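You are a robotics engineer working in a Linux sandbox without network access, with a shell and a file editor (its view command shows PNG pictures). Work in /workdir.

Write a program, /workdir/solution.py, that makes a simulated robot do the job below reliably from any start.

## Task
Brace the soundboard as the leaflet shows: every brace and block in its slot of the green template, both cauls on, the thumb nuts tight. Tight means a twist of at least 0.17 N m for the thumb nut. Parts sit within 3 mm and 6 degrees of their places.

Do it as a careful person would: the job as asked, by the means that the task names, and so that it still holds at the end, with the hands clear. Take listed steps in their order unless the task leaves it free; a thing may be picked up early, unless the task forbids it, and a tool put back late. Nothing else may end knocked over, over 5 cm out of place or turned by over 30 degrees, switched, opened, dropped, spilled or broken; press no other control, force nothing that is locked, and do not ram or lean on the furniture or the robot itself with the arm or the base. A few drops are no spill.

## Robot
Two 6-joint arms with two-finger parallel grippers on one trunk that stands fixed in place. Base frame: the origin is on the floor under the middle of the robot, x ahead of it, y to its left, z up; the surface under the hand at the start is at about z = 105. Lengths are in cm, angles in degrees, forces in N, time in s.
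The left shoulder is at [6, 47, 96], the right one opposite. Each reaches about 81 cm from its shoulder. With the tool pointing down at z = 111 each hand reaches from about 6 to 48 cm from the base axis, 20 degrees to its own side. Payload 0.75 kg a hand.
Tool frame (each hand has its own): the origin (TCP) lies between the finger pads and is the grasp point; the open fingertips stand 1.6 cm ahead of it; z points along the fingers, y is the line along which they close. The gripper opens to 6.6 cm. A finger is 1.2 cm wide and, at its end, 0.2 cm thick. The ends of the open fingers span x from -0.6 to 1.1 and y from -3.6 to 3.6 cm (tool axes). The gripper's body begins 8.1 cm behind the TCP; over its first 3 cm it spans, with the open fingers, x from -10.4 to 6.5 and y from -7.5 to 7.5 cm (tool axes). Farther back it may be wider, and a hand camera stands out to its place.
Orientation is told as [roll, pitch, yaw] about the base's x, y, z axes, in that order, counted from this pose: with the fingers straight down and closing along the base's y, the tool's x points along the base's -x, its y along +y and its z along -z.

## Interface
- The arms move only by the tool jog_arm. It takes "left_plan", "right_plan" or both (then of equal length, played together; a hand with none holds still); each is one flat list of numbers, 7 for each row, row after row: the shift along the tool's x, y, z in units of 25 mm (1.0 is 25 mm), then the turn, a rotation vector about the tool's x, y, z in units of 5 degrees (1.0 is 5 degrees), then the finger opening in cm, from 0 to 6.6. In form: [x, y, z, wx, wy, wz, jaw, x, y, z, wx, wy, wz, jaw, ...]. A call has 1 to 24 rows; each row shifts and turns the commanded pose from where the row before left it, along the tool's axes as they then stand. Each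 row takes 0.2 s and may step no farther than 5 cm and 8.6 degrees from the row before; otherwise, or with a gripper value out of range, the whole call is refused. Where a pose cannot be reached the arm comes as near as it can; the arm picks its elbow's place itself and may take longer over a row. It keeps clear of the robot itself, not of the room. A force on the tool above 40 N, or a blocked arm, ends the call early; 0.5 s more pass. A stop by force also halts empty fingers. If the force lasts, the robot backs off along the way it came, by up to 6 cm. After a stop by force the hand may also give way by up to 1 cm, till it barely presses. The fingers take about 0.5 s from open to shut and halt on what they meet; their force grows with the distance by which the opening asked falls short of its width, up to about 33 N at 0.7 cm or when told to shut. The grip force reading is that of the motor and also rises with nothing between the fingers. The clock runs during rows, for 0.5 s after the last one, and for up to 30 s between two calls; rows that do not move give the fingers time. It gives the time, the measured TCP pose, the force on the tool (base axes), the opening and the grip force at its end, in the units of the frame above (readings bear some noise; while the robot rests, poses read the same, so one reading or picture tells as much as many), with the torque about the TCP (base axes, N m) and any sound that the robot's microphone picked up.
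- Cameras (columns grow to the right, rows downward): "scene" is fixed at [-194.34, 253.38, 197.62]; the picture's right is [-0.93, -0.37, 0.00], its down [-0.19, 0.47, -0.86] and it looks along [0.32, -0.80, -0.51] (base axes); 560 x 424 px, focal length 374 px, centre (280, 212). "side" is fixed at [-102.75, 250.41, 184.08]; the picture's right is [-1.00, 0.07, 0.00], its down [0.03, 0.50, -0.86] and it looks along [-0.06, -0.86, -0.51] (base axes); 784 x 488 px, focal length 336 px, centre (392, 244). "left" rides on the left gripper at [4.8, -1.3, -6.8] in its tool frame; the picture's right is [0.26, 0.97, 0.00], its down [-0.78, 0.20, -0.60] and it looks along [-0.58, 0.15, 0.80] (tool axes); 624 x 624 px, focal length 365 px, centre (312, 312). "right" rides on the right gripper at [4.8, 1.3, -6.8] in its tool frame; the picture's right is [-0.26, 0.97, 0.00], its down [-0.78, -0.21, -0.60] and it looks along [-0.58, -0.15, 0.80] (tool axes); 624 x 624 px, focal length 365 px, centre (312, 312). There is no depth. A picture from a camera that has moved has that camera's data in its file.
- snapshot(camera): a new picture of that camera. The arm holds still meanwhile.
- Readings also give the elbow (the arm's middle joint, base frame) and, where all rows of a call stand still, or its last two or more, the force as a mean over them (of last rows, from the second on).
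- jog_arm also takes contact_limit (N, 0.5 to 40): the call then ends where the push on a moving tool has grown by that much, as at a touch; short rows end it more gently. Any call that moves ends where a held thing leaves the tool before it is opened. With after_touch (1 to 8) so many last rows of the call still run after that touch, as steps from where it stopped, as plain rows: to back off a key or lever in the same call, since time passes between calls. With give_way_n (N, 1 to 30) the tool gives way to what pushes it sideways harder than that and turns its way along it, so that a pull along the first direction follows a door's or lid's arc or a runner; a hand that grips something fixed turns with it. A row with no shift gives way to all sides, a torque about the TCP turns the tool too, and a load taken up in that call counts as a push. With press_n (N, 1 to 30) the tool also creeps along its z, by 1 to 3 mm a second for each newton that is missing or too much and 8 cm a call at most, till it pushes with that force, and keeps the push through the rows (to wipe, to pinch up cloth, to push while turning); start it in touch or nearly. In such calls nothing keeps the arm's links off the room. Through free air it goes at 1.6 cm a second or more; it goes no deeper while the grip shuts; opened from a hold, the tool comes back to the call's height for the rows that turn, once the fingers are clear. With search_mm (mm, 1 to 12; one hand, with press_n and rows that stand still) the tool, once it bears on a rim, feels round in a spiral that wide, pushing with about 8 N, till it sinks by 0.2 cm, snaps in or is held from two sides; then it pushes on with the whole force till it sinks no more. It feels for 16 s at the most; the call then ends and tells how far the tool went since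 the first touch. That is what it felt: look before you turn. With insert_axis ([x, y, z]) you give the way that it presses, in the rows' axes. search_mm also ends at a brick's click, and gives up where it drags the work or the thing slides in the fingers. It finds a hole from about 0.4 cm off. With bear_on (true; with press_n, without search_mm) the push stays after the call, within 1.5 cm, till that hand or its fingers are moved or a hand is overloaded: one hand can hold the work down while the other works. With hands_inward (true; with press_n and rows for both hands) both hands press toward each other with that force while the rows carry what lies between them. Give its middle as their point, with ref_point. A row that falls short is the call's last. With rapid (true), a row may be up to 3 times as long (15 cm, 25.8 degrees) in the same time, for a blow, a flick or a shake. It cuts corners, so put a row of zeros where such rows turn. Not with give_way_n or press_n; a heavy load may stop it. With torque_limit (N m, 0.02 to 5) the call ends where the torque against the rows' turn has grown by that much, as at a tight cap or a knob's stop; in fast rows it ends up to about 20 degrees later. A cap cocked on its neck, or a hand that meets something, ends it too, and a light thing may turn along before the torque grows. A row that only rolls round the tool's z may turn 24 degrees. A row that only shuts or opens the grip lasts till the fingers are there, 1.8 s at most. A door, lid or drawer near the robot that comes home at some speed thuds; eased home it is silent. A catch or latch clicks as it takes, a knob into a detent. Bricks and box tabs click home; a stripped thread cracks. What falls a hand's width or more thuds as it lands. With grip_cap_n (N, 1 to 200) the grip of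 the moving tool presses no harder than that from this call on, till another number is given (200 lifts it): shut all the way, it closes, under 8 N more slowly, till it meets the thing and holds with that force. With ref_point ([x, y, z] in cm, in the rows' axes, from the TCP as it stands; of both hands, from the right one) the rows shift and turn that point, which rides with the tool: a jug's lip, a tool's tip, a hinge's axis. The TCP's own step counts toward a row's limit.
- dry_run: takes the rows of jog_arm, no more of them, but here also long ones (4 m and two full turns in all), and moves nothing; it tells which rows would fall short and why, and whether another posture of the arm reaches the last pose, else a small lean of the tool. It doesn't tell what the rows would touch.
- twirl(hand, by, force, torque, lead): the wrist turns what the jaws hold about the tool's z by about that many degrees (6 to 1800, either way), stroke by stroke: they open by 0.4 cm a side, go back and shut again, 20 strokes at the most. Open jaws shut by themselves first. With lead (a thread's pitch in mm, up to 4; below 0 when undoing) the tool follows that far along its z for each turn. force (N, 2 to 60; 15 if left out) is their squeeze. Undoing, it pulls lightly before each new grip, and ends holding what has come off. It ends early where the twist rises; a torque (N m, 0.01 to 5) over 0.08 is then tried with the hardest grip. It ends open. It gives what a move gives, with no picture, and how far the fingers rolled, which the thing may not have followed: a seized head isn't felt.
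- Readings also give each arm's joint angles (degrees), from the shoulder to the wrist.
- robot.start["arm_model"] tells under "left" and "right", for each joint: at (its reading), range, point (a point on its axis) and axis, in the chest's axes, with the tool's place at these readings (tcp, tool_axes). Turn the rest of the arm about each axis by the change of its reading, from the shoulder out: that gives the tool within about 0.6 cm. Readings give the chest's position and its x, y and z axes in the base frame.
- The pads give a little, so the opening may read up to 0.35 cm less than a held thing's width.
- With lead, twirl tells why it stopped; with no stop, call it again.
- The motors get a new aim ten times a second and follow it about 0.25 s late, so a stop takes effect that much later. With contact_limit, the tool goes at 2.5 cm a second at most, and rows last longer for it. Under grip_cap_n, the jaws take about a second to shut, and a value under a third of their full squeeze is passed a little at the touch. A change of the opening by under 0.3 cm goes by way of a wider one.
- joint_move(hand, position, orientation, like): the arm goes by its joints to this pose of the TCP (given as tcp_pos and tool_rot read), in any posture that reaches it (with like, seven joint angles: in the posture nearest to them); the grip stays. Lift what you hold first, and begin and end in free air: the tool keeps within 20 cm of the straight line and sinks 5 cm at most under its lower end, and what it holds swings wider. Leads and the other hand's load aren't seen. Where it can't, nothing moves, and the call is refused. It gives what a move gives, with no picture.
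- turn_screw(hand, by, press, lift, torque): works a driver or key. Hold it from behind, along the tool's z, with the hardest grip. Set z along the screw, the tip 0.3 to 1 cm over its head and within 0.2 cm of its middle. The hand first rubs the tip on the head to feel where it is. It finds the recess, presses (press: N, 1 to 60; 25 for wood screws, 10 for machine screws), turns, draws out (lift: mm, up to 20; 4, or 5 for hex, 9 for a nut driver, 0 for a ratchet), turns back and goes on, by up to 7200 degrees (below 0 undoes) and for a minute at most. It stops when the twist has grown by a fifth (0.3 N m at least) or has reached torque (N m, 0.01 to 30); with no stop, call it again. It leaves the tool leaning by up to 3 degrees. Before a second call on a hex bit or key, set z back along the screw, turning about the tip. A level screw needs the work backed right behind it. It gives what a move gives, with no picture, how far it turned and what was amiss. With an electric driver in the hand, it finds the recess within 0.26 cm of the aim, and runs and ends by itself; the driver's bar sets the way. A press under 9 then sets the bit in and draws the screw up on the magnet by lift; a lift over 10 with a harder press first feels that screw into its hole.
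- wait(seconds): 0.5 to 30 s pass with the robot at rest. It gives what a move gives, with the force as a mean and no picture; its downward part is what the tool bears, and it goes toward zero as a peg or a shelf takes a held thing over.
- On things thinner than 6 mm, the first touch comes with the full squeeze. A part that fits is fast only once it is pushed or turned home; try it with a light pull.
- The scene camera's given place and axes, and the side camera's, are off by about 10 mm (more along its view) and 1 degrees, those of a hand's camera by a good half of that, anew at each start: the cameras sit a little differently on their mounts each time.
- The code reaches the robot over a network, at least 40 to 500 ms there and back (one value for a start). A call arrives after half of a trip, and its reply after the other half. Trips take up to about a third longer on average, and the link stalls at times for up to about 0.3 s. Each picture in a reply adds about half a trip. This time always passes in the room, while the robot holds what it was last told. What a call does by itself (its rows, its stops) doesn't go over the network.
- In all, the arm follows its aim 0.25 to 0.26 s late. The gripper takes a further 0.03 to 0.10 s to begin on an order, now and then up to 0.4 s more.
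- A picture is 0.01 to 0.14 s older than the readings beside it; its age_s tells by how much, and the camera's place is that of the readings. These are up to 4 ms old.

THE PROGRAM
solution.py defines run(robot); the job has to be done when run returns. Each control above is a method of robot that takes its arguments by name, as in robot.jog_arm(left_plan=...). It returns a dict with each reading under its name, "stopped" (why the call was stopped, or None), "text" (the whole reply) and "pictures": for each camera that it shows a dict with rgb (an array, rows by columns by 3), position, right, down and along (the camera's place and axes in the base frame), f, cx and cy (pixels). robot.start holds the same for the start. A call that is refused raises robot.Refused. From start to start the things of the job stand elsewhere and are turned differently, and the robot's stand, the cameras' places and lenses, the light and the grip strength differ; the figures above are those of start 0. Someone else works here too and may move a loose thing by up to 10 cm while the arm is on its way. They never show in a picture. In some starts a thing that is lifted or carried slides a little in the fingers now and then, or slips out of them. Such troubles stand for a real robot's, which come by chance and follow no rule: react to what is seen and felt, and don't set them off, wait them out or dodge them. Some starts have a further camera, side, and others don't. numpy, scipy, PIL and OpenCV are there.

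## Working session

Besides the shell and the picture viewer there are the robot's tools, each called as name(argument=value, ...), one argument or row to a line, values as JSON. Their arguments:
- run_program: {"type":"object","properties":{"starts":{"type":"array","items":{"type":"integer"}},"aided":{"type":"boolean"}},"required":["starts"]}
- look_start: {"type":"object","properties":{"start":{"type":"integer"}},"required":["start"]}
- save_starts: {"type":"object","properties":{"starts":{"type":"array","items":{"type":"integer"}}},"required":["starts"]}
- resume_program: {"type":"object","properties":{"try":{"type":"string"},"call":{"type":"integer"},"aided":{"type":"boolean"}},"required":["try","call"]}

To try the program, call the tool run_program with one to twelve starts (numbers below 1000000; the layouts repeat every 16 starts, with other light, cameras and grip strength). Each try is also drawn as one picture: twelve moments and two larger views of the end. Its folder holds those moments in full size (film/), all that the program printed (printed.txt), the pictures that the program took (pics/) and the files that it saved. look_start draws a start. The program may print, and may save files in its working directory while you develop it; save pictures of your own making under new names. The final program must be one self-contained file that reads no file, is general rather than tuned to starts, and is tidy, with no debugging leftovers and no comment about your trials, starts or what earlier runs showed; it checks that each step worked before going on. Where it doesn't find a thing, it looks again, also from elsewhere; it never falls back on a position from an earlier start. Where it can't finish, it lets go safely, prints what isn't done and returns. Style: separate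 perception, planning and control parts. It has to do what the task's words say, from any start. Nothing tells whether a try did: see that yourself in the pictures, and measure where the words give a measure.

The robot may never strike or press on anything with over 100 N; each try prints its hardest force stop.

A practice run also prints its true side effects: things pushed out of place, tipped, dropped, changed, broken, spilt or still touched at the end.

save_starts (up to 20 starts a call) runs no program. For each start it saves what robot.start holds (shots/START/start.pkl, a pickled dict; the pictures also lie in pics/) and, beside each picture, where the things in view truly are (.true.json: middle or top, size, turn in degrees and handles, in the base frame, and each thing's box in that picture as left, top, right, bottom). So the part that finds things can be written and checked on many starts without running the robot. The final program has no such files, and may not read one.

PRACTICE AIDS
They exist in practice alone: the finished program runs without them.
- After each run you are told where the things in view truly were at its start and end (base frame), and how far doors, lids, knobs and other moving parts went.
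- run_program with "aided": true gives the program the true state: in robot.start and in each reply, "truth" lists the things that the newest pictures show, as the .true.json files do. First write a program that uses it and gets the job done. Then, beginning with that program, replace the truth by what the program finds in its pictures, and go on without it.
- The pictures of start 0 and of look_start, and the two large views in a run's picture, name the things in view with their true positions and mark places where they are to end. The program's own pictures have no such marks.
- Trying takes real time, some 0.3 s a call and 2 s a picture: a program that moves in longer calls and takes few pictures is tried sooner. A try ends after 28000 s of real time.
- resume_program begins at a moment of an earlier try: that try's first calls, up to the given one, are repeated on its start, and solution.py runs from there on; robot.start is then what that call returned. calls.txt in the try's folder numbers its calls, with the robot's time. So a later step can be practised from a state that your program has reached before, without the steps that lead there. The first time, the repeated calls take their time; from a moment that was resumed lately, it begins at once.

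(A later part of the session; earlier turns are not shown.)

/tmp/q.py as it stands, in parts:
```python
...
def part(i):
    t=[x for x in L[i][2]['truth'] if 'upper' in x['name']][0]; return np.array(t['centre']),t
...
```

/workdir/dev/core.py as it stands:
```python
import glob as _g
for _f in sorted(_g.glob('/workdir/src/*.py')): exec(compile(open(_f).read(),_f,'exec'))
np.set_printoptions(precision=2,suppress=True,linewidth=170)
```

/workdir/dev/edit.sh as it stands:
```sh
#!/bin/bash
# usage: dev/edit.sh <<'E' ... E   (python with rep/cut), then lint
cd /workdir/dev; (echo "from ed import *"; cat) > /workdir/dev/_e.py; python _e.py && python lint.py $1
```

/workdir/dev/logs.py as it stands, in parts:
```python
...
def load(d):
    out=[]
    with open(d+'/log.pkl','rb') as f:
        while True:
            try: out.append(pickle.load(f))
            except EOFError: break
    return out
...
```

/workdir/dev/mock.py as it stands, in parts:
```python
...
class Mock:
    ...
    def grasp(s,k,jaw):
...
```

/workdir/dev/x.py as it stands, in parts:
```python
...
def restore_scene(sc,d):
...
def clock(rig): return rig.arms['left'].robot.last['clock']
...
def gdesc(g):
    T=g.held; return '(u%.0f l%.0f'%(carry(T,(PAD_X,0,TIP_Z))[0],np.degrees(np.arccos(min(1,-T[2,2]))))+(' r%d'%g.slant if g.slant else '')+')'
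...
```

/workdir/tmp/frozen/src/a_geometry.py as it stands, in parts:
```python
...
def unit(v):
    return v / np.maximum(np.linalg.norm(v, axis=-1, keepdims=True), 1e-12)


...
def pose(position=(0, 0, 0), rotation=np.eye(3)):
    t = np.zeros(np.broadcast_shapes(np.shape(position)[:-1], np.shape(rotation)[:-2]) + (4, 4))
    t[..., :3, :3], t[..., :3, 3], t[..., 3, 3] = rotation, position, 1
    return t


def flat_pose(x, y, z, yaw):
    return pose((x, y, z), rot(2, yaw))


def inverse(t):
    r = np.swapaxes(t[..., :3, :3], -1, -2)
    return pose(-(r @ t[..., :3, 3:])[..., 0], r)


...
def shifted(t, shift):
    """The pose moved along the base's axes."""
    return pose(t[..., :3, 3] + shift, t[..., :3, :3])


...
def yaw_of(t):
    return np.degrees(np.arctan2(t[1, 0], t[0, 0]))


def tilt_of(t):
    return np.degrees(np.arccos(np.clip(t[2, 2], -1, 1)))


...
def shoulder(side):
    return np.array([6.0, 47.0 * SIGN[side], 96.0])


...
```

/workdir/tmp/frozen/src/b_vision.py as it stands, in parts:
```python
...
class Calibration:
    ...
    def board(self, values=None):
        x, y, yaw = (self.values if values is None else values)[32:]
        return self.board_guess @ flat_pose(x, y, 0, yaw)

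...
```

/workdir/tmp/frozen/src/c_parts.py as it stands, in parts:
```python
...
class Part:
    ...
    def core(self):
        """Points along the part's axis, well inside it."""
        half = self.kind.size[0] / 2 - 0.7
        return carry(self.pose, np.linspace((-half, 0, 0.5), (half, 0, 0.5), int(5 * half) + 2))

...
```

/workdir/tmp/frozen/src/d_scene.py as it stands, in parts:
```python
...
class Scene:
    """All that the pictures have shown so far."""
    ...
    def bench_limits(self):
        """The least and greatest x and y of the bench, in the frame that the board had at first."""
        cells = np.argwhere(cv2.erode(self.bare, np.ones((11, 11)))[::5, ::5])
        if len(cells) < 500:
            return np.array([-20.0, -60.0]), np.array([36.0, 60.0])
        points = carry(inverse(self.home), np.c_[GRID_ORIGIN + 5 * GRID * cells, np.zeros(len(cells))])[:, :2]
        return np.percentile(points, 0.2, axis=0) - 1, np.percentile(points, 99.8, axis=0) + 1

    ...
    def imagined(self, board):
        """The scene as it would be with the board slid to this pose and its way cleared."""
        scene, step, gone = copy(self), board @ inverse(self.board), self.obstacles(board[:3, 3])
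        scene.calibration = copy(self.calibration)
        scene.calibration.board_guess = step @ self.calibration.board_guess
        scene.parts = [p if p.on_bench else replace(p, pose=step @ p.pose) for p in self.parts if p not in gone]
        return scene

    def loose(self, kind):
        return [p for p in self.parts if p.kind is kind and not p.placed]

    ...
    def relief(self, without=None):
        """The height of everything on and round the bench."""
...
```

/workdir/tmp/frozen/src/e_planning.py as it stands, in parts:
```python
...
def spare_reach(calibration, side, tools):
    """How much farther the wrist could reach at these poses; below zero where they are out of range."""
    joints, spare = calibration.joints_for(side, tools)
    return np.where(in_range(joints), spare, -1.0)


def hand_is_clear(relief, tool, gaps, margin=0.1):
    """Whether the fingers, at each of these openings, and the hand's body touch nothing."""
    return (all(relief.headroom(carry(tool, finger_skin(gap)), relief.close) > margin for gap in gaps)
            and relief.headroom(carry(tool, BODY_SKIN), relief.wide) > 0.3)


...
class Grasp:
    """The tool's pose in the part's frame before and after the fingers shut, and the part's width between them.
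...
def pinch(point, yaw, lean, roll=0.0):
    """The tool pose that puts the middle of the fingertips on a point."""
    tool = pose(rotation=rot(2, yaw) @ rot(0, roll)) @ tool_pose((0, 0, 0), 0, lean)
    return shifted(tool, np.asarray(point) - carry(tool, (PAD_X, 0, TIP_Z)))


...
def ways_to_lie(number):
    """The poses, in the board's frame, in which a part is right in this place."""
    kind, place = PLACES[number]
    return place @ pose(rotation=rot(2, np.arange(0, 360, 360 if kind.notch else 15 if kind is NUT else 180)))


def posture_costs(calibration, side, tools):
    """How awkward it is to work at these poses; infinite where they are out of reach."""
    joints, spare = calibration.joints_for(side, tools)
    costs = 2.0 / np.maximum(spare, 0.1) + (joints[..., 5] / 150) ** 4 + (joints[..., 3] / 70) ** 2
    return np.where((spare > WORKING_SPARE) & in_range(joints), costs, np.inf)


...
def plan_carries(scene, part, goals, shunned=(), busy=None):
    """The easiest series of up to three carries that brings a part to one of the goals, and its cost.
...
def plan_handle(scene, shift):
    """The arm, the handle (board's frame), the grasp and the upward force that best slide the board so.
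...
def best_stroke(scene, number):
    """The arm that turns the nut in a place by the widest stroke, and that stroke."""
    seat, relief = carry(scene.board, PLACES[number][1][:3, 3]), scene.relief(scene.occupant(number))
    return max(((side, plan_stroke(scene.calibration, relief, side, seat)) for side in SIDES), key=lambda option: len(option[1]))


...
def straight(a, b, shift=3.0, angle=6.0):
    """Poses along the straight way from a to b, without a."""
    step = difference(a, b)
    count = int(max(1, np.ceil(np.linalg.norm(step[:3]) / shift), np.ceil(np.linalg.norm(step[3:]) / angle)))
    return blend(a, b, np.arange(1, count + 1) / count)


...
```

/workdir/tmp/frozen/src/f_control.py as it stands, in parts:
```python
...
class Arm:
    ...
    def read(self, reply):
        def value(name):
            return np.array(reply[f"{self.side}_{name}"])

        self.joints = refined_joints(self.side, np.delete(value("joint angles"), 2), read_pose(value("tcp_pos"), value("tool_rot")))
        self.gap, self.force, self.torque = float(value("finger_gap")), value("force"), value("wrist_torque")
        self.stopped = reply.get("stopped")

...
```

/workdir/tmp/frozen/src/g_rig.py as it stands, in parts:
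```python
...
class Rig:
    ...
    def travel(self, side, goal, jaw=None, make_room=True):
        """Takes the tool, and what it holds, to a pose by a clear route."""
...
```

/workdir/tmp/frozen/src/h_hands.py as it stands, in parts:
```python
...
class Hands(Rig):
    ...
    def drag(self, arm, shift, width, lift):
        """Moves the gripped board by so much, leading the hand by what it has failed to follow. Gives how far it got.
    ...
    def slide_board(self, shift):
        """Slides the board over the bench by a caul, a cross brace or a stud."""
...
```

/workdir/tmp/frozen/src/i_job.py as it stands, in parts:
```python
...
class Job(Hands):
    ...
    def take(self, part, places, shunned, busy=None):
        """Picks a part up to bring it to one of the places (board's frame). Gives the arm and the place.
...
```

run_program(
  starts=[81,88,93,92,1006,1007],
  aided=true,
)

```text
start 81: the program ran to its end; ended at 1077 s after 681 calls; force stops 0; side effects: none; picture: runs/038_start81/film.png
truly, at the start (base frame, cm): lower cross brace middle [45.7, 27.1, 80.8], turned 87.0 degrees; upper cross brace middle [73.7, 35.7, 80.8], turned -6.0 degrees; long tone bar middle [79.4, 56.4, 80.6], turned -169.0 degrees; short tone bar middle [74.9, 43.8, 80.6], turned 21.0 degrees; shoulder bar middle [56.6, 45.2, 80.8], turned 10.0 degrees; short brace middle [57.6, 59.5, 80.6], turned 64.0 degrees; short brace middle [50.5, -46.9, 80.6], turned -62.0 degrees; finger brace middle [51.8, 49.4, 80.6], turned -4.0 degrees; neck block middle [62.5, -43.0, 83.0], turned 109.0 degrees; tail block middle [52.8, -34.8, 83.2], turned -85.0 degrees; walnut caul middle [64.1, -24.7, 80.7], turned 4.0 degrees; bracing board middle [65.0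, 7.0, 83.3], turned -90.0 degrees
truly, at the end (base frame, cm): lower cross brace middle [57.9, 10.8, 83.5], turned -48.0 degrees; upper cross brace middle [61.7, 9.9, 83.5], turned -137.0 degrees; long tone bar middle [57.9, 17.1, 82.9], turned 159.0 degrees; short tone bar middle [61.5, 20.5, 82.9], turned -21.0 degrees; shoulder bar middle [59.2, -5.9, 83.1], turned 0.0 degrees; finger brace middle [65.5, 6.3, 82.9], turned 134.0 degrees; short brace middle [50.0, 10.6, 82.9], turned 45.0 degrees; finger brace middle [52.7, 6.3, 82.9], turned -135.0 degrees; short brace middle [68.5, 10.4, 82.9], turned -45.0 degrees; short brace middle [62.9, -29.5, 80.6], turned -16.0 degrees; neck block middle [62.5, -43.0, 83.0], turned 109.0 degrees; tail block middle [52.8, -34.8, 83.2], turned -85.0 degrees; walnut caul middle [65.6, -19.4, 80.7], turned 0.0 degrees; walnut caul middle [71.5, -48.0, 80.7], turned 0.0 degrees; thumb nut middle [75.7, -41.5, 80.7], turned 153.0 degrees; thumb nut middle [61.3, -36.7, 80.7], turned -109.0 degrees
FATAL too many setbacks
end 1076.8 9 0

start 88: the program ran to its end; ended at 1705 s after 975 calls; force stops 0; side effects: none; picture: runs/038_start88/film.png
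truly, at the start (base frame, cm): lower cross brace middle [53.7, 33.3, 80.8], turned 6.0 degrees; upper cross brace middle [66.5, 57.6, 80.8], turned 166.0 degrees; long tone bar middle [38.5, 60.5, 80.6], turned 44.0 degrees; short tone bar middle [50.1, 49.0, 80.6], turned -11.0 degrees; shoulder bar middle [45.9, 44.8, 80.8], turned -3.0 degrees; finger brace middle [33.6, 47.6, 80.6], turned -74.0 degrees; short brace middle [63.8, 42.4, 80.6], turned -61.0 degrees; finger brace middle [52.3, 41.2, 80.6], turned -2.0 degrees; short brace middle [75.0, 37.5, 80.6], turned -84.0 degrees; short brace middle [77.6, -34.8, 80.6], turned 161.0 degrees; neck block middle [51.2, -35.2, 83.0], turned -99.0 degrees; tail block middle [35.4, -30.4, 83.2], turned 50.0 degrees; walnut caul middle [50.0, -18.6, 80.7], turned -1.0 degrees; walnut caul middle [61.3, -26.0, 80.7], turned 10.0 degrees; thumb nut middle [30.5, -19.7, 80.7], turned 75.0 degrees; thumb nut middle [44.4, -40.4, 80.7], turned 40.0 degrees
truly, at the end (base frame, cm): lower cross brace middle [44.3, 7.8, 83.1], turned -45.0 degrees; upper cross brace middle [48.2, 7.1, 83.1], turned -135.0 degrees; long tone bar middle [45.2, 16.3, 82.9], turned -21.0 degrees; short tone bar middle [48.8, 19.8, 82.9], turned -21.0 degrees; shoulder bar middle [46.5, -6.7, 83.1], turned 0.0 degrees; finger brace middle [40.2, 5.6, 82.9], turned -135.0 degrees; short brace middle [55.8, 9.8, 82.9], turned -45.0 degrees; short brace middle [37.4, 9.8, 82.9], turned -135.0 degrees; finger brace middle [53.0, 5.5, 82.9], turned -45.0 degrees; short brace middle [41.6, -3.4, 82.9], turned -90.0 degrees; short brace middle [51.6, -3.5, 82.9], turned -90.0 degrees; neck block middle [46.5, -10.7, 85.3], turned -90.0 degrees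; tail block middle [46.7, 25.4, 85.5], turned 90.0 degrees; walnut caul middle [46.6, -6.7, 84.6], turned 0.0 degrees; walnut caul middle [46.6, 5.5, 84.6], turned 0.0 degrees; thumb nut middle [32.8, -6.6, 86.0], turned 39.0 degrees
The soundboard is braced.
end 1704.6 19 4

start 93: the program ran to its end; ended at 1837 s after 1005 calls; force stops 0; side effects: none; picture: runs/038_start93/film.png
truly, at the start (base frame, cm): lower cross brace middle [50.7, 37.5, 80.8], turned -4.0 degrees; upper cross brace middle [65.0, 48.2, 80.8], turned -173.0 degrees; long tone bar middle [41.9, 46.4, 80.6], turned -2.0 degrees; short tone bar middle [69.3, 56.9, 80.6], turned -143.0 degrees; shoulder bar middle [43.0, 42.1, 80.8], turned 0.0 degrees; finger brace middle [31.1, 44.0, 80.6], turned -93.0 degrees; short brace middle [42.5, 55.6, 80.6], turned -129.0 degrees; finger brace middle [71.4, 33.2, 80.6], turned 157.0 degrees; short brace middle [71.3, -37.2, 80.6], turned -154.0 degrees; neck block middle [38.4, -31.8, 83.0], turned -85.0 degrees; tail block middle [68.0, -31.6, 83.2], turned 109.0 degrees; walnut caul middle [51.8, -18.9, 80.7], turned 0.0 degrees; walnut caul middle [56.6, -25.7, 80.7], turned -6.0 degrees; thumb nut middle [60.4, -33.1, 80.7], turned -80.0 degrees; thumb nut middle [38.1, -39.2, 80.7], turned 88.0 degrees; bracing board middle [50.0, 7.0, 83.3], turned -90.0 degrees
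truly, at the end (base frame, cm): lower cross brace middle [44.5, 7.6, 83.1], turned -45.0 degrees; upper cross brace middle [48.4, 6.9, 83.1], turned -135.0 degrees; long tone bar middle [45.4, 16.0, 82.9], turned -21.0 degrees; short tone bar middle [49.0, 19.6, 82.9], turned 159.0 degrees; shoulder bar middle [46.8, -6.9, 83.1], turned 0.0 degrees; finger brace middle [53.2, 5.3, 82.9], turned 135.0 degrees; short brace middle [56.0, 9.5, 82.9], turned 135.0 degrees; short brace middle [51.8, -3.8, 82.9], turned 90.0 degrees; finger brace middle [40.5, 5.3, 82.9], turned 45.0 degrees; short brace middle [37.6, 9.5, 82.9], turned 45.0 degrees; short brace middle [41.8, -3.8, 82.9], turned -90.0 degrees; neck block middle [46.8, -11.0, 85.3], turned -90.0 degrees; tail block middle [46.8, 25.1, 85.5], turned -90.0 degrees; walnut caul middle [46.7, -7.0, 84.6], turned 0.0 degrees; walnut caul middle [46.7, 5.1, 84.6], turned 0.0 degrees; thumb nut middle [60.7, 5.3, 86.0], turned -95.0 degrees
The soundboard is braced.
end 1836.8 19 4

start 92: the program ran to its end; ended at 1787 s after 980 calls; force stops 0; side effects: none; picture: runs/038_start92/film.png
truly, at the start (base frame, cm): lower cross brace middle [53.4, 25.0, 80.8], turned 4.0 degrees; upper cross brace middle [52.5, 30.4, 80.8], turned -3.0 degrees; long tone bar middle [48.9, 49.6, 80.6], turned -108.0 degrees; short tone bar middle [35.2, 48.9, 80.6], turned 59.0 degrees; shoulder bar middle [46.9, 34.8, 80.8], turned -179.0 degrees; short brace middle [57.2, 40.4, 80.6], turned -136.0 degrees; finger brace middle [71.7, 30.7, 80.6], turned -15.0 degrees; short brace middle [42.8, 53.6, 80.6], turned 42.0 degrees; neck block middle [34.3, -57.1, 83.0], turned -129.0 degrees;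 tail block middle [73.3, -39.5, 83.2], turned -26.0 degrees; walnut caul middle [50.3, -29.2, 80.7], turned 0.0 degrees; walnut caul middle [47.1, -34.0, 80.7], turned 3.0 degrees; thumb nut middle [46.7, -39.6, 80.7], turned -90.0 degrees; thumb nut middle [73.0, -29.1, 80.7], turned -58.0 degrees; bracing board middle [50.0, -3.0, 83.3], turned -90.0 degrees
truly, at the end (base frame, cm): lower cross brace middle [44.6, -1.5, 83.1], turned -46.0 degrees; upper cross brace middle [48.4, -2.3, 83.1], turned -136.0 degrees; long tone bar middle [45.6, 7.0, 82.9], turned 158.0 degrees; short tone bar middle [49.2, 10.4, 82.9], turned -22.0 degrees; shoulder bar middle [46.7, -16.1, 83.1], turned 179.0 degrees; finger brace middle [40.5, -3.8, 82.9], turned 45.0 degrees; short brace middle [56.0, 0.3, 82.9], turned 134.0 degrees; short brace middle [51.7, -13.0, 82.9], turned 89.0 degrees; finger brace middle [53.2, -3.9, 82.9], turned -46.0 degrees; short brace middle [41.8, -12.7, 82.9], turned 89.0 degrees; short brace middle [37.7, 0.4, 82.9], turned 44.0 degrees; neck block middle [46.7, -20.2, 85.3], turned -91.0 degrees; tail block middle [47.1, 16.0, 85.5], turned 89.0 degrees; walnut caul middle [46.6, -16.2, 84.6], turned -1.0 degrees; walnut caul middle [46.8, -4.0, 84.6], turned -1.0 degrees; thumb nut middle [33.0, -15.9, 86.0], turned -81.0 degrees
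The soundboard is braced.
end 1786.5 19 4

start 1006: the program ran to its end; ended at 366 s after 228 calls; force stops 0; side effects: none; picture: runs/038_start1006/film.png
truly, at the start (base frame, cm): lower cross brace middle [48.0, 29.3, 80.8], turned 5.0 degrees; upper cross brace middle [49.0, 33.5, 80.8], turned 0.0 degrees; long tone bar middle [40.7, 53.7, 80.6], turned 161.0 degrees; short tone bar middle [70.8, 36.2, 80.6], turned 107.0 degrees; shoulder bar middle [42.0, 38.9, 80.8], turned 164.0 degrees; finger brace middle [62.1, 42.0, 80.6], turned -106.0 degrees; short brace middle [33.5, 45.8, 80.6], turned -6.0 degrees; short brace middle [30.1, -38.9, 80.6], turned -94.0 degrees; finger brace middle [71.6, 49.0, 80.6], turned 156.0 degrees; short brace middle [57.0, 42.0, 80.6], turned 96.0 degrees; short brace middle [58.7, -44.6, 80.6], turned 101.0 degrees; neck block middle [64.3, -39.1, 83.0], turned 12.0 degrees; tail block middle [38.9, -47.0, 83.2], turned -173.0 degrees; walnut caul middle [50.9, -25.8, 80.7], turned -3.0 degrees; walnut caul middle [59.0, -32.3, 80.7], turned -2.0 degrees; thumb nut middle [45.4, -50.2, 80.7], turned -5.0 degrees
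truly, at the end (base frame, cm): lower cross brace middle [48.0, 29.3, 80.8], turned 5.0 degrees; upper cross brace middle [49.0, 33.5, 80.8], turned 0.0 degrees; long tone bar middle [48.5, 18.8, 83.3], turned 165.0 degrees; short tone bar middle [47.8, 38.0, 80.6], turned 150.0 degrees; shoulder bar middle [42.3, 14.5, 83.5], turned 105.0 degrees; finger brace middle [41.9, 49.9, 80.6], turned -180.0 degrees; short brace middle [35.7, 56.0, 80.6], turned -29.0 degrees; short brace middle [42.0, -34.0, 80.6], turned -180.0 degrees; finger brace middle [71.6, 49.0, 80.6], turned 156.0 degrees; short brace middle [57.0, 42.0, 80.6], turned 96.0 degrees; short brace middle [58.7, -44.6, 80.6], turned 101.0 degrees; neck block middle [33.7, -46.6, 83.0], turned 0.0 degrees; tail block middle [42.3, -9.7, 83.6], turned -26.0 degrees; walnut caul middle [37.0, -41.1, 80.7], turned -87.0 degrees; walnut caul middle [59.0, -32.3, 80.7], turned -2.0 degrees; thumb nut middle [43.9, -16.3, 83.4], turned 83.0 degrees
end 365.5 0 0

start 1007: the program ran to its end; ended at 373 s after 223 calls; force stops 0; side effects: none; picture: runs/038_start1007/film.png
truly, at the start (base frame, cm): lower cross brace middle [48.9, 24.6, 80.8], turned 4.0 degrees; upper cross brace middle [49.8, 28.1, 80.8], turned 1.0 degrees; long tone bar middle [40.5, 36.7, 80.6], turned -11.0 degrees; short tone bar middle [62.3, 48.8, 80.6], turned 158.0 degrees; shoulder bar middle [45.0, 42.8, 80.8], turned 1.0 degrees; finger brace middle [48.6, 54.1, 80.6], turned 51.0 degrees; short brace middle [70.4, 25.5, 80.6], turned 96.0 degrees; finger brace middle [30.5, 29.5, 80.6], turned 110.0 degrees; short brace middle [55.0, 33.0, 80.6], turned -41.0 degrees; neck block middle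 [46.2, -55.2, 83.0], turned 96.0 degrees; tail block middle [73.3, -38.4, 83.2], turned -147.0 degrees; walnut caul middle [47.6, -30.2, 80.7], turned 2.0 degrees; walnut caul middle [51.4, -38.8, 80.7], turned 9.0 degrees; bracing board middle [50.0, -3.0, 83.3], turned -90.0 degrees
truly, at the end (base frame, cm): lower cross brace middle [48.9, 24.6, 80.8], turned 4.0 degrees; upper cross brace middle [49.8, 28.1, 80.8], turned 1.0 degrees; long tone bar middle [46.9, 32.3, 80.6], turned -7.0 degrees; short tone bar middle [40.8, 38.6, 80.6], turned 147.0 degrees; shoulder bar middle [40.6, 50.6, 80.8], turned 60.0 degrees; finger brace middle [48.6, 54.1, 80.6], turned 51.0 degrees; short brace middle [70.4, 25.5, 80.6], turned 96.0 degrees; short brace middle [44.7, -14.3, 83.4], turned 153.0 degrees; finger brace middle [41.3, 11.3, 83.3], turned 48.0 degrees; short brace middle [55.0, 33.0, 80.6], turned -41.0 degrees; short brace middle [42.4, -14.5, 83.3], turned -74.0 degrees; neck block middle [34.0, -12.6, 84.7], turned 90.0 degrees; tail block middle [53.3, -45.3, 83.2], turned 179.0 degrees; walnut caul middle [43.9, -10.0, 84.4], turned 72.0 degrees; walnut caul middle [51.4, -38.8, 80.7], turned 9.0 degrees; thumb nut middle [67.9, -45.4, 80.7], turned -93.0 degrees
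end 372.1 0 0
```

```bash
cd /workdir; grep -c SETBACK runs/038*/notes.txt; grep -h "SETBACK\|STOP" runs/038_start{88,92,93}/notes.txt | cut -c1-160; grep -n "SETBACK\|berth\|carry\|DUMP\|STOP" runs/038_start81/notes.txt | tail -42 | cut -c1-150
```

```text
runs/038_start1006/notes.txt:0
runs/038_start1007/notes.txt:1
runs/038_start81/notes.txt:8
runs/038_start88/notes.txt:0
runs/038_start92/notes.txt:1
runs/038_start93/notes.txt:0
STOP left stopped in row 3 (left hand): the torque grew by the amount asked; the commanded pose is now the measured one
STOP left stopped in row 9 (left hand): the torque grew by the amount asked; the commanded pose is now the measured one
STOP right stopped in row 11 (right hand): the torque grew by the amount asked; the commanded pose is now the measured one
STOP right stopped in row 10 (right hand): the held thing left the tool; the commanded pose is now the measured one
SETBACK Setback('stopped in row 10 (right hand): the held thing left the tool; the commanded pose is now the measured one') 877.7 
STOP left stopped in row 8 (left hand): the torque grew by the amount asked; the commanded pose is now the measured one
STOP right stopped in row 5 (right hand): the torque grew by the amount asked; the commanded pose is now the measured one
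STOP right stopped in row 13 (right hand): the torque grew by the amount asked; the commanded pose is now the measured one
STOP left stopped in row 10 (left hand): the torque grew by the amount asked; the commanded pose is now the measured one
STOP right stopped in row 6 (right hand): the torque grew by the amount asked; the commanded pose is now the measured one
STOP right stopped in row 3 (right hand): the torque grew by the amount asked; the commanded pose is now the measured one
235:DUMP p4 call 242 clock 398.1
236: berth 5 [60.87  9.87  0.  ]
247:STOP left stopped in row 3 (left hand): the arm was blocked; the commanded pose is now the measured one
319: berth 5 None
322: carry finger brace 64.73 59.20 80.65 l(u0 l45) t 627.7
342:DUMP p5 call 415 clock 662.2
343: berth 6 None
346: carry finger brace 52.48 49.30 80.65 l(u0 l5)>r(u0 l45) t 666.3
361: carry finger brace 47.35 11.17 83.35 r(u0 l45) t 691.3
381:DUMP p6 call 453 clock 724.3
382: berth 7 None
385: carry short brace 62.12 51.39 80.65 l(u0 l45) t 733.0
404:DUMP p7 call 476 clock 764.4
405: berth 8 None
408: carry short brace 58.22 59.43 80.65 l(u0 l5) t 769.1
427:DUMP p8 call 496 clock 800.3
428: berth 9 [59.72 41.11  0.  ]
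499: berth 9 [ 59.49 -12.83   0.  ]
502: carry caul 64.40 -24.86 80.70 r(u-2 l15) t 1009.8
514:SETBACK ValueError('Grasp(tool=array([[-0.97,  0.  ,  0.26, -1.61],\n       [ 0.  ,  1.  ,  0.  ,  0.  ],\n       [-0.26,  0.  , -0.97,  2.15],\n 
518:  File "/workdir/src/i_job.py", line 204, in berth_for
519:    return berth is None or (self.move_board(berth) and can_fill(self.scene, number))
546:DUMP s1 call 643 clock 1026.5
549: berth 9 [ 59.48 -12.8    0.  ]
553: carry thumb nut 57.33 -30.14 80.70 r(u-0 l5) t 1040.6
565:SETBACK ValueError('Grasp(tool=array([[ 0.5 ,  0.87, -0.04, -0.11],\n       [ 0.86, -0.5 , -0.08, -0.19],\n       [-0.09,  0.  , -1.  ,  2.17],\n 
569:  File "/workdir/src/i_job.py", line 204, in berth_for
570:    return berth is None or (self.move_board(berth) and can_fill(self.scene, number))
597:DUMP s2 call 665 clock 1057.8
600:SETBACK Setback("the short brace can't be brought to its place") 1067.2 
601:DUMP s3 call 671 clock 1067.2
604:SETBACK Setback("the short brace can't be brought to its place") 1069.1 
605:DUMP s4 call 673 clock 1069.1
608:SETBACK Setback("the short brace can't be brought to its place") 1071.1 
609:DUMP s5 call 675 clock 1071.1
612:SETBACK Setback("the short brace can't be brought to its place") 1073.0 
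613:DUMP s6 call 677 clock 1073.0
616:SETBACK Setback("the short brace can't be brought to its place") 1075.0 
617:DUMP s7 call 679 clock 1075.0
620:SETBACK Setback("the short brace can't be brought to its place") 1076.8 
621:DUMP s8 call 681 clock 1076.8
623:DUMP fail call 681 clock 1076.8
```

```bash
cd /workdir && grep -n -B12 -A14 "SETBACK" runs/038_start92/notes.txt | grep -v "pic \|board " | cut -c1-170; echo; sed -n '236,319p;428,501p' runs/038_start81/notes.txt | grep -v "pic \|  board " | cut -c1-120 | awk 'NR%2==1'
```

```text
502-  confirm 0.15 TRUE foot 83.9 tilt 0
503-DUMP p13 call 495 clock 863.4
504- berth 14 None
507- carry caul 50.70 -28.83 80.70 r(u-4 l10) t 867.6
510-  track ('0.11 -0.02 -0.01', '0.06 0.00 0.03', '0.91')
511-  pick miss -0.04 0.00 -0.06
512-  gap 2.08 after -0.01 0.03 0.00
513-STOP right stopped in row 10 (right hand): the held thing left the tool; the commanded pose is now the measured one
514:SETBACK Setback('stopped in row 10 (right hand): the held thing left the tool; the commanded pose is now the measured one') 877.7 
515-DUMP s1 call 504 clock 877.7
520- carry caul 47.61 -29.26 80.70 r(u4 l10) t 883.0
523-  track ('-0.02 -0.00 -0.03', '0.06 0.00 0.03', '0.94')
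524-  pick miss -0.05 -0.06 0.00
525-  gap 2.08 after -0.07 -0.10 -0.05
528-  hold [0.01 -0.05 0.01 -0.18 -1.21 0.40 | 0.39] [0.01 0.01 -0.35 -0.15 -4.45 -0.11 | 0.97]

 berth 5 [60.87  9.87  0.  ]
   drag 0.21 2.87 -0.48 0.98 0.0 0.79 [ 18.8 -16.3  -2.4] ([60.4, 6.5, 83.3], -90.0, 80.0)
   drag 0.39 2.36 -1.24 2.78 0.0 0.81 [ 20.1 -20.    0.4] ([60.3, 6.7, 83.3], -90.0, 80.0)
   drag 0.55 1.96 -1.63 4.99 0.0 0.84 [ 16.  -23.1   0.6] ([60.1, 7.1, 83.3], -90.0, 80.0)
   drag 0.69 1.78 -1.83 5.80 5.0 0.9 [-9.9 -8.9  7.1] ([60.1, 7.1, 83.3], -90.0, 80.0)
  SURPRISE
   drag 0.58 1.68 0.07 0.59 0.0 0.8 [11.7 -9.2 -1.3] ([60.1, 7.1, 83.3], -90.0, 80.0)
  SURPRISE
   drag 1.13 1.83 0.00 0.00 0.0 0.0 [ 8.8 -6.1 -3.1] ([59.3, 7.7, 83.3], -90.0, 80.0)
   drag 1.19 1.73 0.00 0.00 0.0 0.01 [ 3.9 -2.8 -2.5] ([59.2, 7.8, 83.3], -90.0, 80.0)
   drag 1.22 1.72 0.00 0.00 0.0 0.0 [-4.9  2.9  1.3] ([59.2, 7.8, 83.3], -90.0, 80.0)
   drag 1.25 1.74 0.00 0.00 0.0 0.0 [ 2.2 -1.8  2.5] ([59.1, 7.8, 83.3], -90.0, 80.0)
   drag 1.23 1.75 0.00 0.00 0.0 0.0 [-9.1  6.4  1.1] ([59.1, 7.8, 83.3], -90.0, 80.0)
   drag 1.22 1.76 0.00 0.00 0.0 0.01 [ 3.  -1.4  2.2] ([59.1, 7.8, 83.3], -90.0, 80.0)
 berth 9 [59.72 41.11  0.  ]
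   drag 0.03 11.00 0.00 0.00 0.0 0.0 [12.3 -8.8 -2.4] ([59.2, 7.8, 83.3], -90.0, 80.0)
   drag 0.03 11.00 0.00 0.00 0.0 0.02 [-5.3  4.1  1.3] ([59.2, 7.8, 83.3], -90.0, 80.0)
   drag 0.03 10.98 0.00 0.00 0.0 0.02 [-3.6  2.4  1.1] ([59.2, 7.8, 83.3], -90.0, 80.0)
   drag 0.04 10.98 0.00 0.00 0.0 0.01 [-2.2  1.5  2.1] ([59.2, 7.8, 83.3], -90.0, 80.0)
   drag 0.04 10.98 0.00 0.00 0.0 0.0 [ 0.4 -0.1  2.8] ([59.2, 7.8, 83.3], -90.0, 80.0)
   drag 0.04 10.99 0.00 0.00 0.0 0.0 [ 2.5 -1.6  2.5] ([59.2, 7.8, 83.3], -90.0, 80.0)
   drag 0.04 10.98 0.00 0.00 0.0 0.01 [ 0.  -0.6  2.5] ([59.2, 7.8, 83.3], -90.0, 80.0)
```

```bash
cd /workdir && grep -h "berth.*\[\| screw" tmp/mock1/notes.txt | cut -c1-80; for d in 037_start70 038_start88 038_start92 038_start93 037_start67; do echo $d; grep -h "berth.*\[\| screw" runs/$d/notes.txt | cut -c1-60 | tr '\n' ';'; echo; done; awk '/berth 1[5-8] \[/{f=1} /carry|screw/{f=0} f' runs/037_start70/notes.txt | grep "drag\|berth\|STOP" | cut -c1-110 | awk 'NR%3==1' | head -24
```

```text
 berth 9 [59.51 38.55  0.  ]
 berth 9 [60.13 42.    0.  ]
 screw 15 left 280 lean 0 t 1302.0
 screw 17 left 280 lean 0 t 1462.5
 screw 16 left 90 lean 45 t 1626.2
 berth 18 [ 59.96 -18.23   0.  ]
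 screw 18 right 60 lean 35 t 2235.8
 screw 15 right 280 lean 0 t 2477.6
 screw 17 right 280 lean 0 t 2494.2
037_start70
 screw 15 left 280 lean 0 t 875.5; screw 17 right 280 lean 0 t 1008.7; screw 16 left 60 lean 45 t 1176.0; berth 18 [49.49  1.31  0.  ]; screw 18 right 60 lean 35 t 1495.2; screw 15 left 280 lean 0 t 1763.7; screw 17 right 280 lean 0 t 1785.4;
038_start88
 berth 14 [44.03 10.11  0.  ]; screw 15 left 280 lean 0 t 863.3; screw 17 left 280 lean 0 t 1013.7; screw 16 left 100 lean 35 t 1181.8; screw 18 right 80 lean 35 t 1412.3; screw 15 left 280 lean 0 t 1638.5; screw 17 left 280 lean 0 t 1657.3;
038_start92
 screw 15 left 280 lean 0 t 963.6; screw 17 right 280 lean 0 t 1113.0; screw 16 right 90 lean 45 t 1254.4; screw 18 right 140 lean 30 t 1519.3; screw 15 left 280 lean 0 t 1701.4; screw 17 right 280 lean 0 t 1726.9;
038_start93
 screw 15 left 280 lean 0 t 913.0; screw 17 right 280 lean 0 t 1056.9; screw 16 left 90 lean 45 t 1214.7; screw 18 right 80 lean 35 t 1488.0; screw 15 left 280 lean 0 t 1721.3; screw 17 right 280 lean 0 t 1762.3; screw 16 left 90 lean 45 t 1788.1;
037_start67
 screw 15 right 280 lean 0 t 1092.7; screw 17 right 280 lean 0 t 1255.0; screw 16 right 120 lean 40 t 1452.2; screw 18 right 170 lean 5 t 1727.2; screw 15 right 280 lean 0 t 1869.9; screw 17 right 280 lean 0 t 1890.6;
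 berth 18 [49.49  1.31  0.  ]
   drag -0.41 -5.37 0.77 -1.73 0.0 2.12 [-17.2  23.2   1. ] [49.5, -8.0, 84.6] y-1 t0 [83.9, 85.3]
   drag -0.93 -3.86 0.46 -4.98 0.0 2.12 [-11.1  25.9  -2.1] [50.1, -9.5, 84.6] y0 t0 [83.9, 85.3]
   drag -0.91 -2.03 -0.34 -5.80 0.0 2.18 [-6.6 28.8 -0.6] [50.2, -11.3, 84.6] y1 t0 [83.9, 85.3]
   drag -0.78 -1.00 -0.63 -5.80 2.5 2.18 [-4.4 24.6  0.7] [50.2, -12.3, 84.6] y1 t0 [83.9, 85.3]
```

```bash
cd /workdir && cp -r src tmp/src_ctx10 && dev/edit.sh <<'E'
rep('e','''    for side, grasp in shunned:
        take[SIDES.index(side), 0, grasps.index(grasp)] += 3
''','''    for side, grasp in shunned:
        take[SIDES.index(side), 0] += [3 * (g is grasp) for g in grasps]
''')
rep('e','''    first_touch = kind.notch if kind is UPPER_CROSS else 0
    grasps = []
''','''    first_touch = kind.notch if kind is UPPER_CROSS else 0
    grasps = [Grasp(tool, tool, length, length + 1.4, 0, 6 + (lean / 30) ** 2)
              for yaw, lean in itertools.product((90, 270), (40, 45, 50, 54) * (kind is SHORT_BRACE))
              for tool in [pose(rotation=rot(2, yaw)) @ pinch((0.4, 0, 0.42 + 0.49 * np.sin(np.radians(lean))), 0, lean)]]
''')
rep('e','''    The handle is a caul, before that a cross brace, and at first a stud's collar.
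''','''    The handle is a caul or, before the cauls are on, a stud's collar.
''')
rep('e','''    placed = [p for p in scene.parts if p.placed]
    parts = [p for p in placed if p.kind is CAUL] or [p for p in placed if p.kind.notch]
''','''    parts = [p for p in scene.parts if p.placed and p.kind is CAUL]
''')
rep('e','''        lift = -2.0 if part and part.kind.notch else 3.0
        options += [(costs[n], side, handle, grasps[n], lift) for n in itertools.islice(clear, 1)]
''','''        options += [(costs[n], side, handle, grasps[n]) for n in itertools.islice(clear, 1)]
''')
rep('e','The arm, the handle (board\'s frame), the grasp and the upward force that best slide the board so.','The arm, the handle (board\'s frame) and the grasp that best slide the board so.')
rep('h','side, handle, grasp, lift = plan','side, handle, grasp = plan')
rep('h','self.drag(arm, shift, grasp.width, lift)','self.drag(arm, shift, grasp.width)')
rep('h','def drag(self, arm, shift, width, lift):','def drag(self, arm, shift, width):')
rep('h','* outward + lift * UP','* outward + 3 * UP')
rep('h','Slides the board over the bench by a caul, a cross brace or a stud.','Slides the board over the bench by a caul or a stud.')
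E
cat dev/t_why.py | head -12; cat > dev/t_l1.py <<'E'
exec(open('/workdir/dev/core.py').read()); import os,sys; os.chdir('/workdir/tmp'); exec(open('/workdir/dev/x.py').read())
sc=Scene(); restore_scene(sc,pickle.load(open(sys.argv[1],'rb')))
print(sc.board[:3,3],yaw_of(sc.board),sc.home[:3,3],sc.bench_limits())
for n in map(int,sys.argv[2:]):
    kind=PLACES[n][0]
    for dy in (-9,-6,-3,0,3,6):
        s=sc.imagined(shifted(sc.board,(0,dy,0)))
        gs=[g for g in GRASPS[kind] if not g.slant]
        tools=s.board@ways_to_lie(n)[:,None]@np.array([g.held for g in gs]); rel=s.relief()
        out=[]
        for side in SIDES:
            sp=spare_reach(s.calibration,side,tools)
            for i in np.argsort(-sp.ravel())[:30]:
                w,g=divmod(i,len(gs))
                if hand_is_clear(rel,tools[w,g],(gs[g].width+.4,gs[g].opening)): out.append('%s %.1f w%.1f l%.0f'%(side[0],sp[w,g],gs[g].width,180-tilt_of(tools[w,g]))); break
        ps=s.loose(kind); pl=[plan_carries(s,p,s.board@ways_to_lie(n)) for p in ps]
        print(n,dy,out,[c[0] and len(c[0]) for c in pl],plan_handle(sc,np.array([0,dy or 1,0.])) and plan_handle(sc,np.array([0,dy or 1,0.]))[0])
E
python dev/t_l1.py /workdir/runs/038_start81/p8.pkl 9 10
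```

```text
ok
"""why no carry: t_why.py dump place"""
import sys; sys.path.insert(0,'/workdir/dev')
from rv import *
sc=Scene(); restore_scene(sc,pickle.load(open(sys.argv[1],'rb'))); n=int(sys.argv[2]); kind=PLACES[n][0]; G=GRASPS[kind]
print('board',f6(sc.board[:2,3]),'%.1f'%yaw_of(sc.board),'home',f6(sc.home[:2,3]),'ease %.2f'%ease_at(sc,n))
for p in [q for q in sc.parts if q.kind is kind and not q.placed]:
    rel=sc.relief(p); print(p.kind.name,f6(p.pose[:3,3]),'%.0f'%yaw_of(p.pose),'in board frame',f6((inverse(sc.board)@p.pose)[:2,3]))
    for name,ats,attr in (('take',[p.pose],'tool'),('put',sc.board@ways_to_lie(n),'held')):
      for side in SIDES:
        ok=[(at,G[i]) for at in ats for i in np.flatnonzero(np.isfinite(posture_costs(sc.calibration,side,at@np.array([getattr(g,attr) for g in G])))) if name=='take' or not G[i].slant]
        H=[(min(rel.headroom(carry(at@getattr(g,attr),finger_skin(gap)),rel.close) for gap in (g.width+.4,g.opening)),rel.headroom(carry(at@getattr(g,attr),BODY_SKIN),rel.wide),gdesc(g)) for at,g in ok]
        good=[h for h in H if h[0]>.1 and h[1]>.3]
[59.6   8.11  0.  ] -0.4697301246024874 [65.5   7.29  0.  ] (array([-23.36, -63.33]), array([36.66, 61.71]))
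9 -9 ['l -1.0 w0.8 l25', 'r -1.0 w0.8 l25'] [None, None] right
9 -6 ['l -1.0 w0.8 l25', 'r -1.0 w0.8 l25'] [None, None] right
9 -3 ['l -1.0 w0.8 l25', 'r -1.0 w0.8 l25'] [None, None] right
9 0 ['l -1.0 w0.8 l25', 'r -1.0 w0.8 l25'] [None, None] left
9 3 ['l -1.0 w0.8 l25', 'r -1.0 w0.8 l25'] [None, None] left
9 6 ['l -1.0 w0.8 l25', 'r -1.0 w0.8 l25'] [None, None] left
10 -9 ['l -1.0 w0.8 l25', 'r 8.8 w0.8 l50'] [1, 1] right
10 -6 ['l -1.0 w0.8 l25', 'r 7.7 w0.8 l50'] [1, 1] right
10 -3 ['l -1.0 w0.8 l25', 'r 6.4 w0.8 l50'] [1, 1] right
10 0 ['l -1.0 w0.8 l25', 'r 4.9 w0.8 l50'] [1, 1] left
10 3 ['l 0.6 w0.8 l35', 'r 3.4 w0.8 l50'] [2, 2] left
10 6 ['l 2.3 w0.8 l35', 'r 1.7 w0.8 l50'] [2, 2] left
```

```bash
cd /workdir && dev/edit.sh <<'E'
rep('e','''    grasps = [Grasp(tool, tool, length, length + 1.4, 0, 6 + (lean / 30) ** 2)
              for yaw, lean in itertools.product((90, 270), (40, 45, 50, 54) * (kind is SHORT_BRACE))
              for tool in [pose(rotation=rot(2, yaw)) @ pinch((0.4, 0, 0.42 + 0.49 * np.sin(np.radians(lean))), 0, lean)]]
''','''    grasps = []
''')
rep('e','''END_GRASPS = [''','''EDGE_PUSHES = [Grasp(pinch((-1.1, 0, -0.85), yaw, lean), None, 0.0, 0.0, 0, 1 + (lean / 30) ** 2)
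               for yaw in (-30, -15, 0, 15, 30) for lean in range(20, 46, 5)]
END_GRASPS = [''')
cut('e','def plan_handle(','def best_stroke(','''def plan_handle(scene, shift):
    """The arm, the handle (board's frame) and the grasp that best slide the board so.

    The handle is a caul. Before the cauls are on, it is a stud's collar, or a side of the board to push against.
    A board that has turned is pushed off its middle, which turns it back.
    """
    handles = [(inverse(scene.board) @ p.pose, p, GRASPS[CAUL]) for p in scene.cauls()]
    if not handles:
        sideways = unit(shift) @ scene.board[:3, 1]
        handles = [(flat_pose(x, y, BOARD_Z, 0), None, COLLAR_GRASPS) for x, y in STUDS]
        handles += [(flat_pose(x, BOARD_SIDES[int(sideways < 0)], BOARD_Z, 90 * np.sign(sideways)), None, EDGE_PUSHES)
                    for x in np.arange(-15, -5, 1.5) if abs(sideways) > 0.78 and shift @ scene.board[:3, 0] > 1]
    askew = np.radians(yaw_of(inverse(scene.home) @ scene.board))
    righting = -askew * (FOOT_X ** 2 + FOOT_Y ** 2) / max(np.linalg.norm(shift), 8)
    options = []
    for (handle, part, grasps), side in itertools.product(handles, SIDES):
        relief, tools = scene.relief(part), scene.board @ handle @ np.array([g.tool for g in grasps])
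        lever = np.cross(tools[:, :3, 3] - scene.board[:3, 3], unit(shift))[:, 2]
        rock = 1.5 * unit((tools[:, :3, 3] - shoulder(side)) * (1, 1, 0))
        costs = sum(posture_costs(scene.calibration, side, shifted(tools, share * shift + rock)) for share in (0, 1.05))
        costs += np.abs(lever - righting) / 2 + [g.cost for g in grasps]
        if grasps is COLLAR_GRASPS:
            costs[np.abs(tools[:, :3, 1] @ unit(shift)) < 0.8] = np.inf
        clear = (n for n in np.argsort(costs)[:40]
                 if np.isfinite(costs[n]) and hand_is_clear(relief, tools[n], (grasps[n].width + 0.8, grasps[n].opening)))
        options += [(costs[n], side, handle, grasps[n]) for n in itertools.islice(clear, 1)]
    return min(options, key=lambda option: option[0])[1:] if options else None


def plan_leg(scene, goal):
    """The next stage of the board's way to a point.

    Without a caul, nothing can be gripped that takes the board far sideways and keeps it straight. So it tacks:
    it is pushed away slantwise and drawn back slantwise, each time in line with its middle.
    """
    lack = goal - scene.board[:3, 3]
    ahead, sideways = lack @ scene.home[:3, :2]
    if scene.cauls() or abs(sideways) < 4.5:
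        return lack / np.ceil(np.linalg.norm(lack) / 11)
    if ahead < -1.5:
        return scene.home[:3, :2] @ (ahead, np.clip(sideways, ahead, -ahead))
    ahead = min(-2.0 - (inverse(scene.home) @ scene.board)[0, 3], 0.4 * abs(sideways) + ahead)
    return scene.home[:3, :2] @ (ahead, 1.5 * ahead * np.sign(sideways))


''')
rep('e','''    for distance in np.r_[-60:0:3, 3:61:3]:''','''    for distance in np.r_[-60:0:3, 3:61:3] if scene.cauls() else np.r_[-30:0:3, 3, 4]:''')
rep('d','''    def occupant(self, number):''','''    def cauls(self):
        return [p for p in self.parts if p.kind is CAUL and p.placed]

    def occupant(self, number):''')
rep('a','''BOARD_HALF, FOOT_X, FOOT_Y = 16.8, 13.6, 19.5
BOARD_SOLID = box((-BOARD_HALF, BOARD_HALF), (-23.0, 22.0), (TABLE_Z, BOARD_Z))''','''BOARD_SIDES, FOOT_X, FOOT_Y = (-23.0, 22.0), 13.6, 19.5
BOARD_SOLID = box((-16.8, 16.8), BOARD_SIDES, (TABLE_Z, BOARD_Z))''')
rep('i','''        for _ in range(14):
            lack, obstacles = goal - self.scene.board[:3, 3], self.scene.obstacles(goal)
            if np.linalg.norm(lack) < 1.3:
                return True
''','''        for _ in range(24):
            obstacles = self.scene.obstacles(goal)
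            if np.linalg.norm(goal - self.scene.board[:3, 3]) < 1.3:
                return True
''')
rep('i','self.slide_board(lack / np.ceil(np.linalg.norm(lack) / 11))','self.slide_board(plan_leg(self.scene, goal))')
rep('h','Slides the board over the bench by a caul or a stud.','Slides the board over the bench by so much.')
rep('h','''        arm = self.use(side)
        self.travel(side, shifted(self.scene.board @ handle @ grasp.tool, 5 * UP), grasp.opening)''','''        arm = self.use(side)
        say(' slide', f6(shift), side, f6(handle[:3, 3]), gdesc(grasp), 'yaw %.1f' % yaw_of(self.scene.board), 't', clock(self))
        self.travel(side, shifted(self.scene.board @ handle @ grasp.tool, 5 * UP), grasp.opening)''')
E
grep -n "BOARD_HALF" src/*.py dev/mock.py; sed -n 43,111p dev/mock.py
```

```text
ok
    def support(s,p,T):
        if p.kind is UPPER_CROSS and p.slot is None:
            d=carry(inverse(s.board@PLACES[1][1]),T[:3,3])
            if abs(d[0])<1.2 and .2<=abs(d[1])<1.3: return (83.15 if abs(d[0]-.1)<.06 or p.pose[2,3]<83.8 else 83.95),None
        for n,(k,G) in enumerate(PLACES):
            G=s.board@G
            if k is p.kind and all(q.slot!=n for q in s.parts if q is not p) and np.linalg.norm(G[:2,3]-T[:2,3])<(.12 if k is NUT else .25) and (k is NUT or abs(G[:3,0]@T[:3,0])>.99) and (not k.notch or G[:3,0]@T[:3,0]>0): return G[2,3]+.53*(k is NUT),n
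        L=carry(inverse(s.board),T[:3,3])
        if p.kind in(NUT,CAUL) and min(abs(L[1]+2),abs(L[1]+14.2))<1 and abs(abs(L[0])-13.8*(p.kind is NUT))<1: return 86.5,None
        if abs(L[0])<16.8 and abs(L[1]+.5)<22.5: return (83.95 if p.kind is UPPER_CROSS and np.hypot(L[0]-1.6,L[1]+.4)<1.5 else 82.7),None
        return 80,None
    def go(s,k,cmd,jaw,o):
        q,spare=backward(k,cmd); text=''
        if spare<0: text='out of reach'; cmd=forward(k,q)
        s.cmd[k]=cmd; ch=q-s.aim[k]; s.aim[k]=q; s.rising[k]=np.where(abs(ch)>.005,ch>0,s.rising[k])
        a=types.SimpleNamespace(side=k,rising=np.ones(6,bool),trim=0); lo=Arm.lag(a,q); a.rising=~a.rising; hi=Arm.lag(a,q)
        old=s.tool[k]; T=forward(k,np.clip(backward(k,old)[0],q+lo,q+hi)); h=s.held[k]; stop=None; s.tz[k]=0
        if h and jaw>s.gap[k]+.1:
            if h[0]=='part': s.drop(h[1],True)
            s.held[k]=h=None
        if h and h[0]=='part':
            p=h[1]; P=T@h[2]
            top=86.5 if p.kind in(NUT,CAUL) else 83.95 if p.kind is UPPER_CROSS else 82.7
            if p.slot is not None and P[2,3]<top: G=s.board@PLACES[p.slot][1]; T=shifted(T,(G[:3,3]-P[:3,3])*(1,1,0)); P=T@h[2]
            else: p.slot=None
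            z,n=s.support(p,P)
            if P[2,3]<top and n is not None: p.slot=n; p.z0=z
            if P[2,3]<z: T=shifted(T,UP*(z-P[2,3])+(old[:3,3]-T[:3,3])*(.7,.7,0)*(n is None))
            p.pose=T@h[2]
            if 'slip%d'%s.picks in s.troubles and np.linalg.norm(p.pose[:2,3]-h[3])>6:
                s.troubles.remove('slip%d'%s.picks); s.drop(p,False); s.held[k]=None; s.gap[k]=0.; stop='the held thing left the tool'
        elif h and h[0]=='board':
            q0=backward(k,old)[0]; J=old[:3,:3]@jacobian(k,q0)[:3]*57.3/100; C=J@np.diag(1/np.degrees(STIFFNESS))@J.T*100; e=T[:3,3]-old[:3,3]; d=np.zeros(3)
            if np.linalg.norm(e)>8.3: stop='blocked'
            for _ in range(3000):
                F=np.linalg.solve(C,e-d)
                if np.hypot(*F[:2])<s.mu*(15-F[2]): break
                d+=.004*unit(F*(1,1,0))
            T=shifted(old,d); s.board=shifted(s.board,d)
            for p in s.parts:
                if p.pose[2,3]>81.5: p.pose=shifted(p.pose,d)
        elif h and h[0]=='nut':
            p=h[1]; p.angle-=turn_vector(T[:3,:3]@old[:3,:3].T)[2]; s.tz[k]=max(0,p.angle-2180)*.02
            p.pose=shifted(s.board@PLACES[p.slot][1],UP*.53*max(0,1-p.angle/2180))
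            if s.tz[k]>o.get('torque_limit',9): stop='torque'
        s.tool[k]=T
        if not s.held[k]:
            if jaw<s.gap[k]-.1: s.grasp(k,jaw)
            else: s.gap[k]=jaw
        return stop,text
    def drop(s,p,gently):
        z,n=s.support(p,p.pose); p.slot=n if gently else None
        if p.slot is None: p.pose=laid_flat(p.pose,z)
        else: G=s.board@PLACES[n][1]; p.pose=shifted(G if G[:3,0]@p.pose[:3,0]>0 else G@HALF_TURN,UP*(z-G[2,3]))
    def grasp(s,k,jaw):
        T=s.tool[k]; line=carry(T,np.c_[np.full(41,PAD_X),np.linspace(-1,1,41)*s.gap[k]/2,np.full(41,1.3)]); s.gap[k]=jaw
        for p in s.parts:
            if p.kind.solid.moved(p.pose).clearance(line).min()<0:
                y=np.abs(T[:3,1]@p.pose[:3,0])>.8 and p.kind.family=='block'; s.gap[k]=p.kind.size[0 if y else 1]-.12
                if p.slot is not None and p.kind is NUT: s.held[k]=('nut',p)
                elif p.slot is not None and (p.kind is CAUL or p.kind.notch and sum(q.slot is not None for q in s.parts)>2): s.held[k]=('board',)
                else:
                    H=inverse(T)@p.pose; ax=0 if y else 1
                    if p.kind is not NUT:
                        v=H[:3,ax]*np.sign(H[1,ax]); c=carry(inverse(H),(PAD_X,0,1.3)); c[ax]=0
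                        H=pose((PAD_X,0,1.3),turn(np.degrees(np.arcsin(np.linalg.norm(np.cross(v,(0,1,0)))))*unit(np.cross(v,(0,1,0))))@H[:3,:3])@pose(-c)
                    s.picks+=1; p.z0=p.pose[2,3]; s.held[k]=('part',p,H,p.pose[:2,3].copy())
                return
        if min(x.moved(s.board).clearance(line).min() for x in STUD_SOLIDS)<0: s.gap[k]=1.48; s.held[k]=('board',)
```

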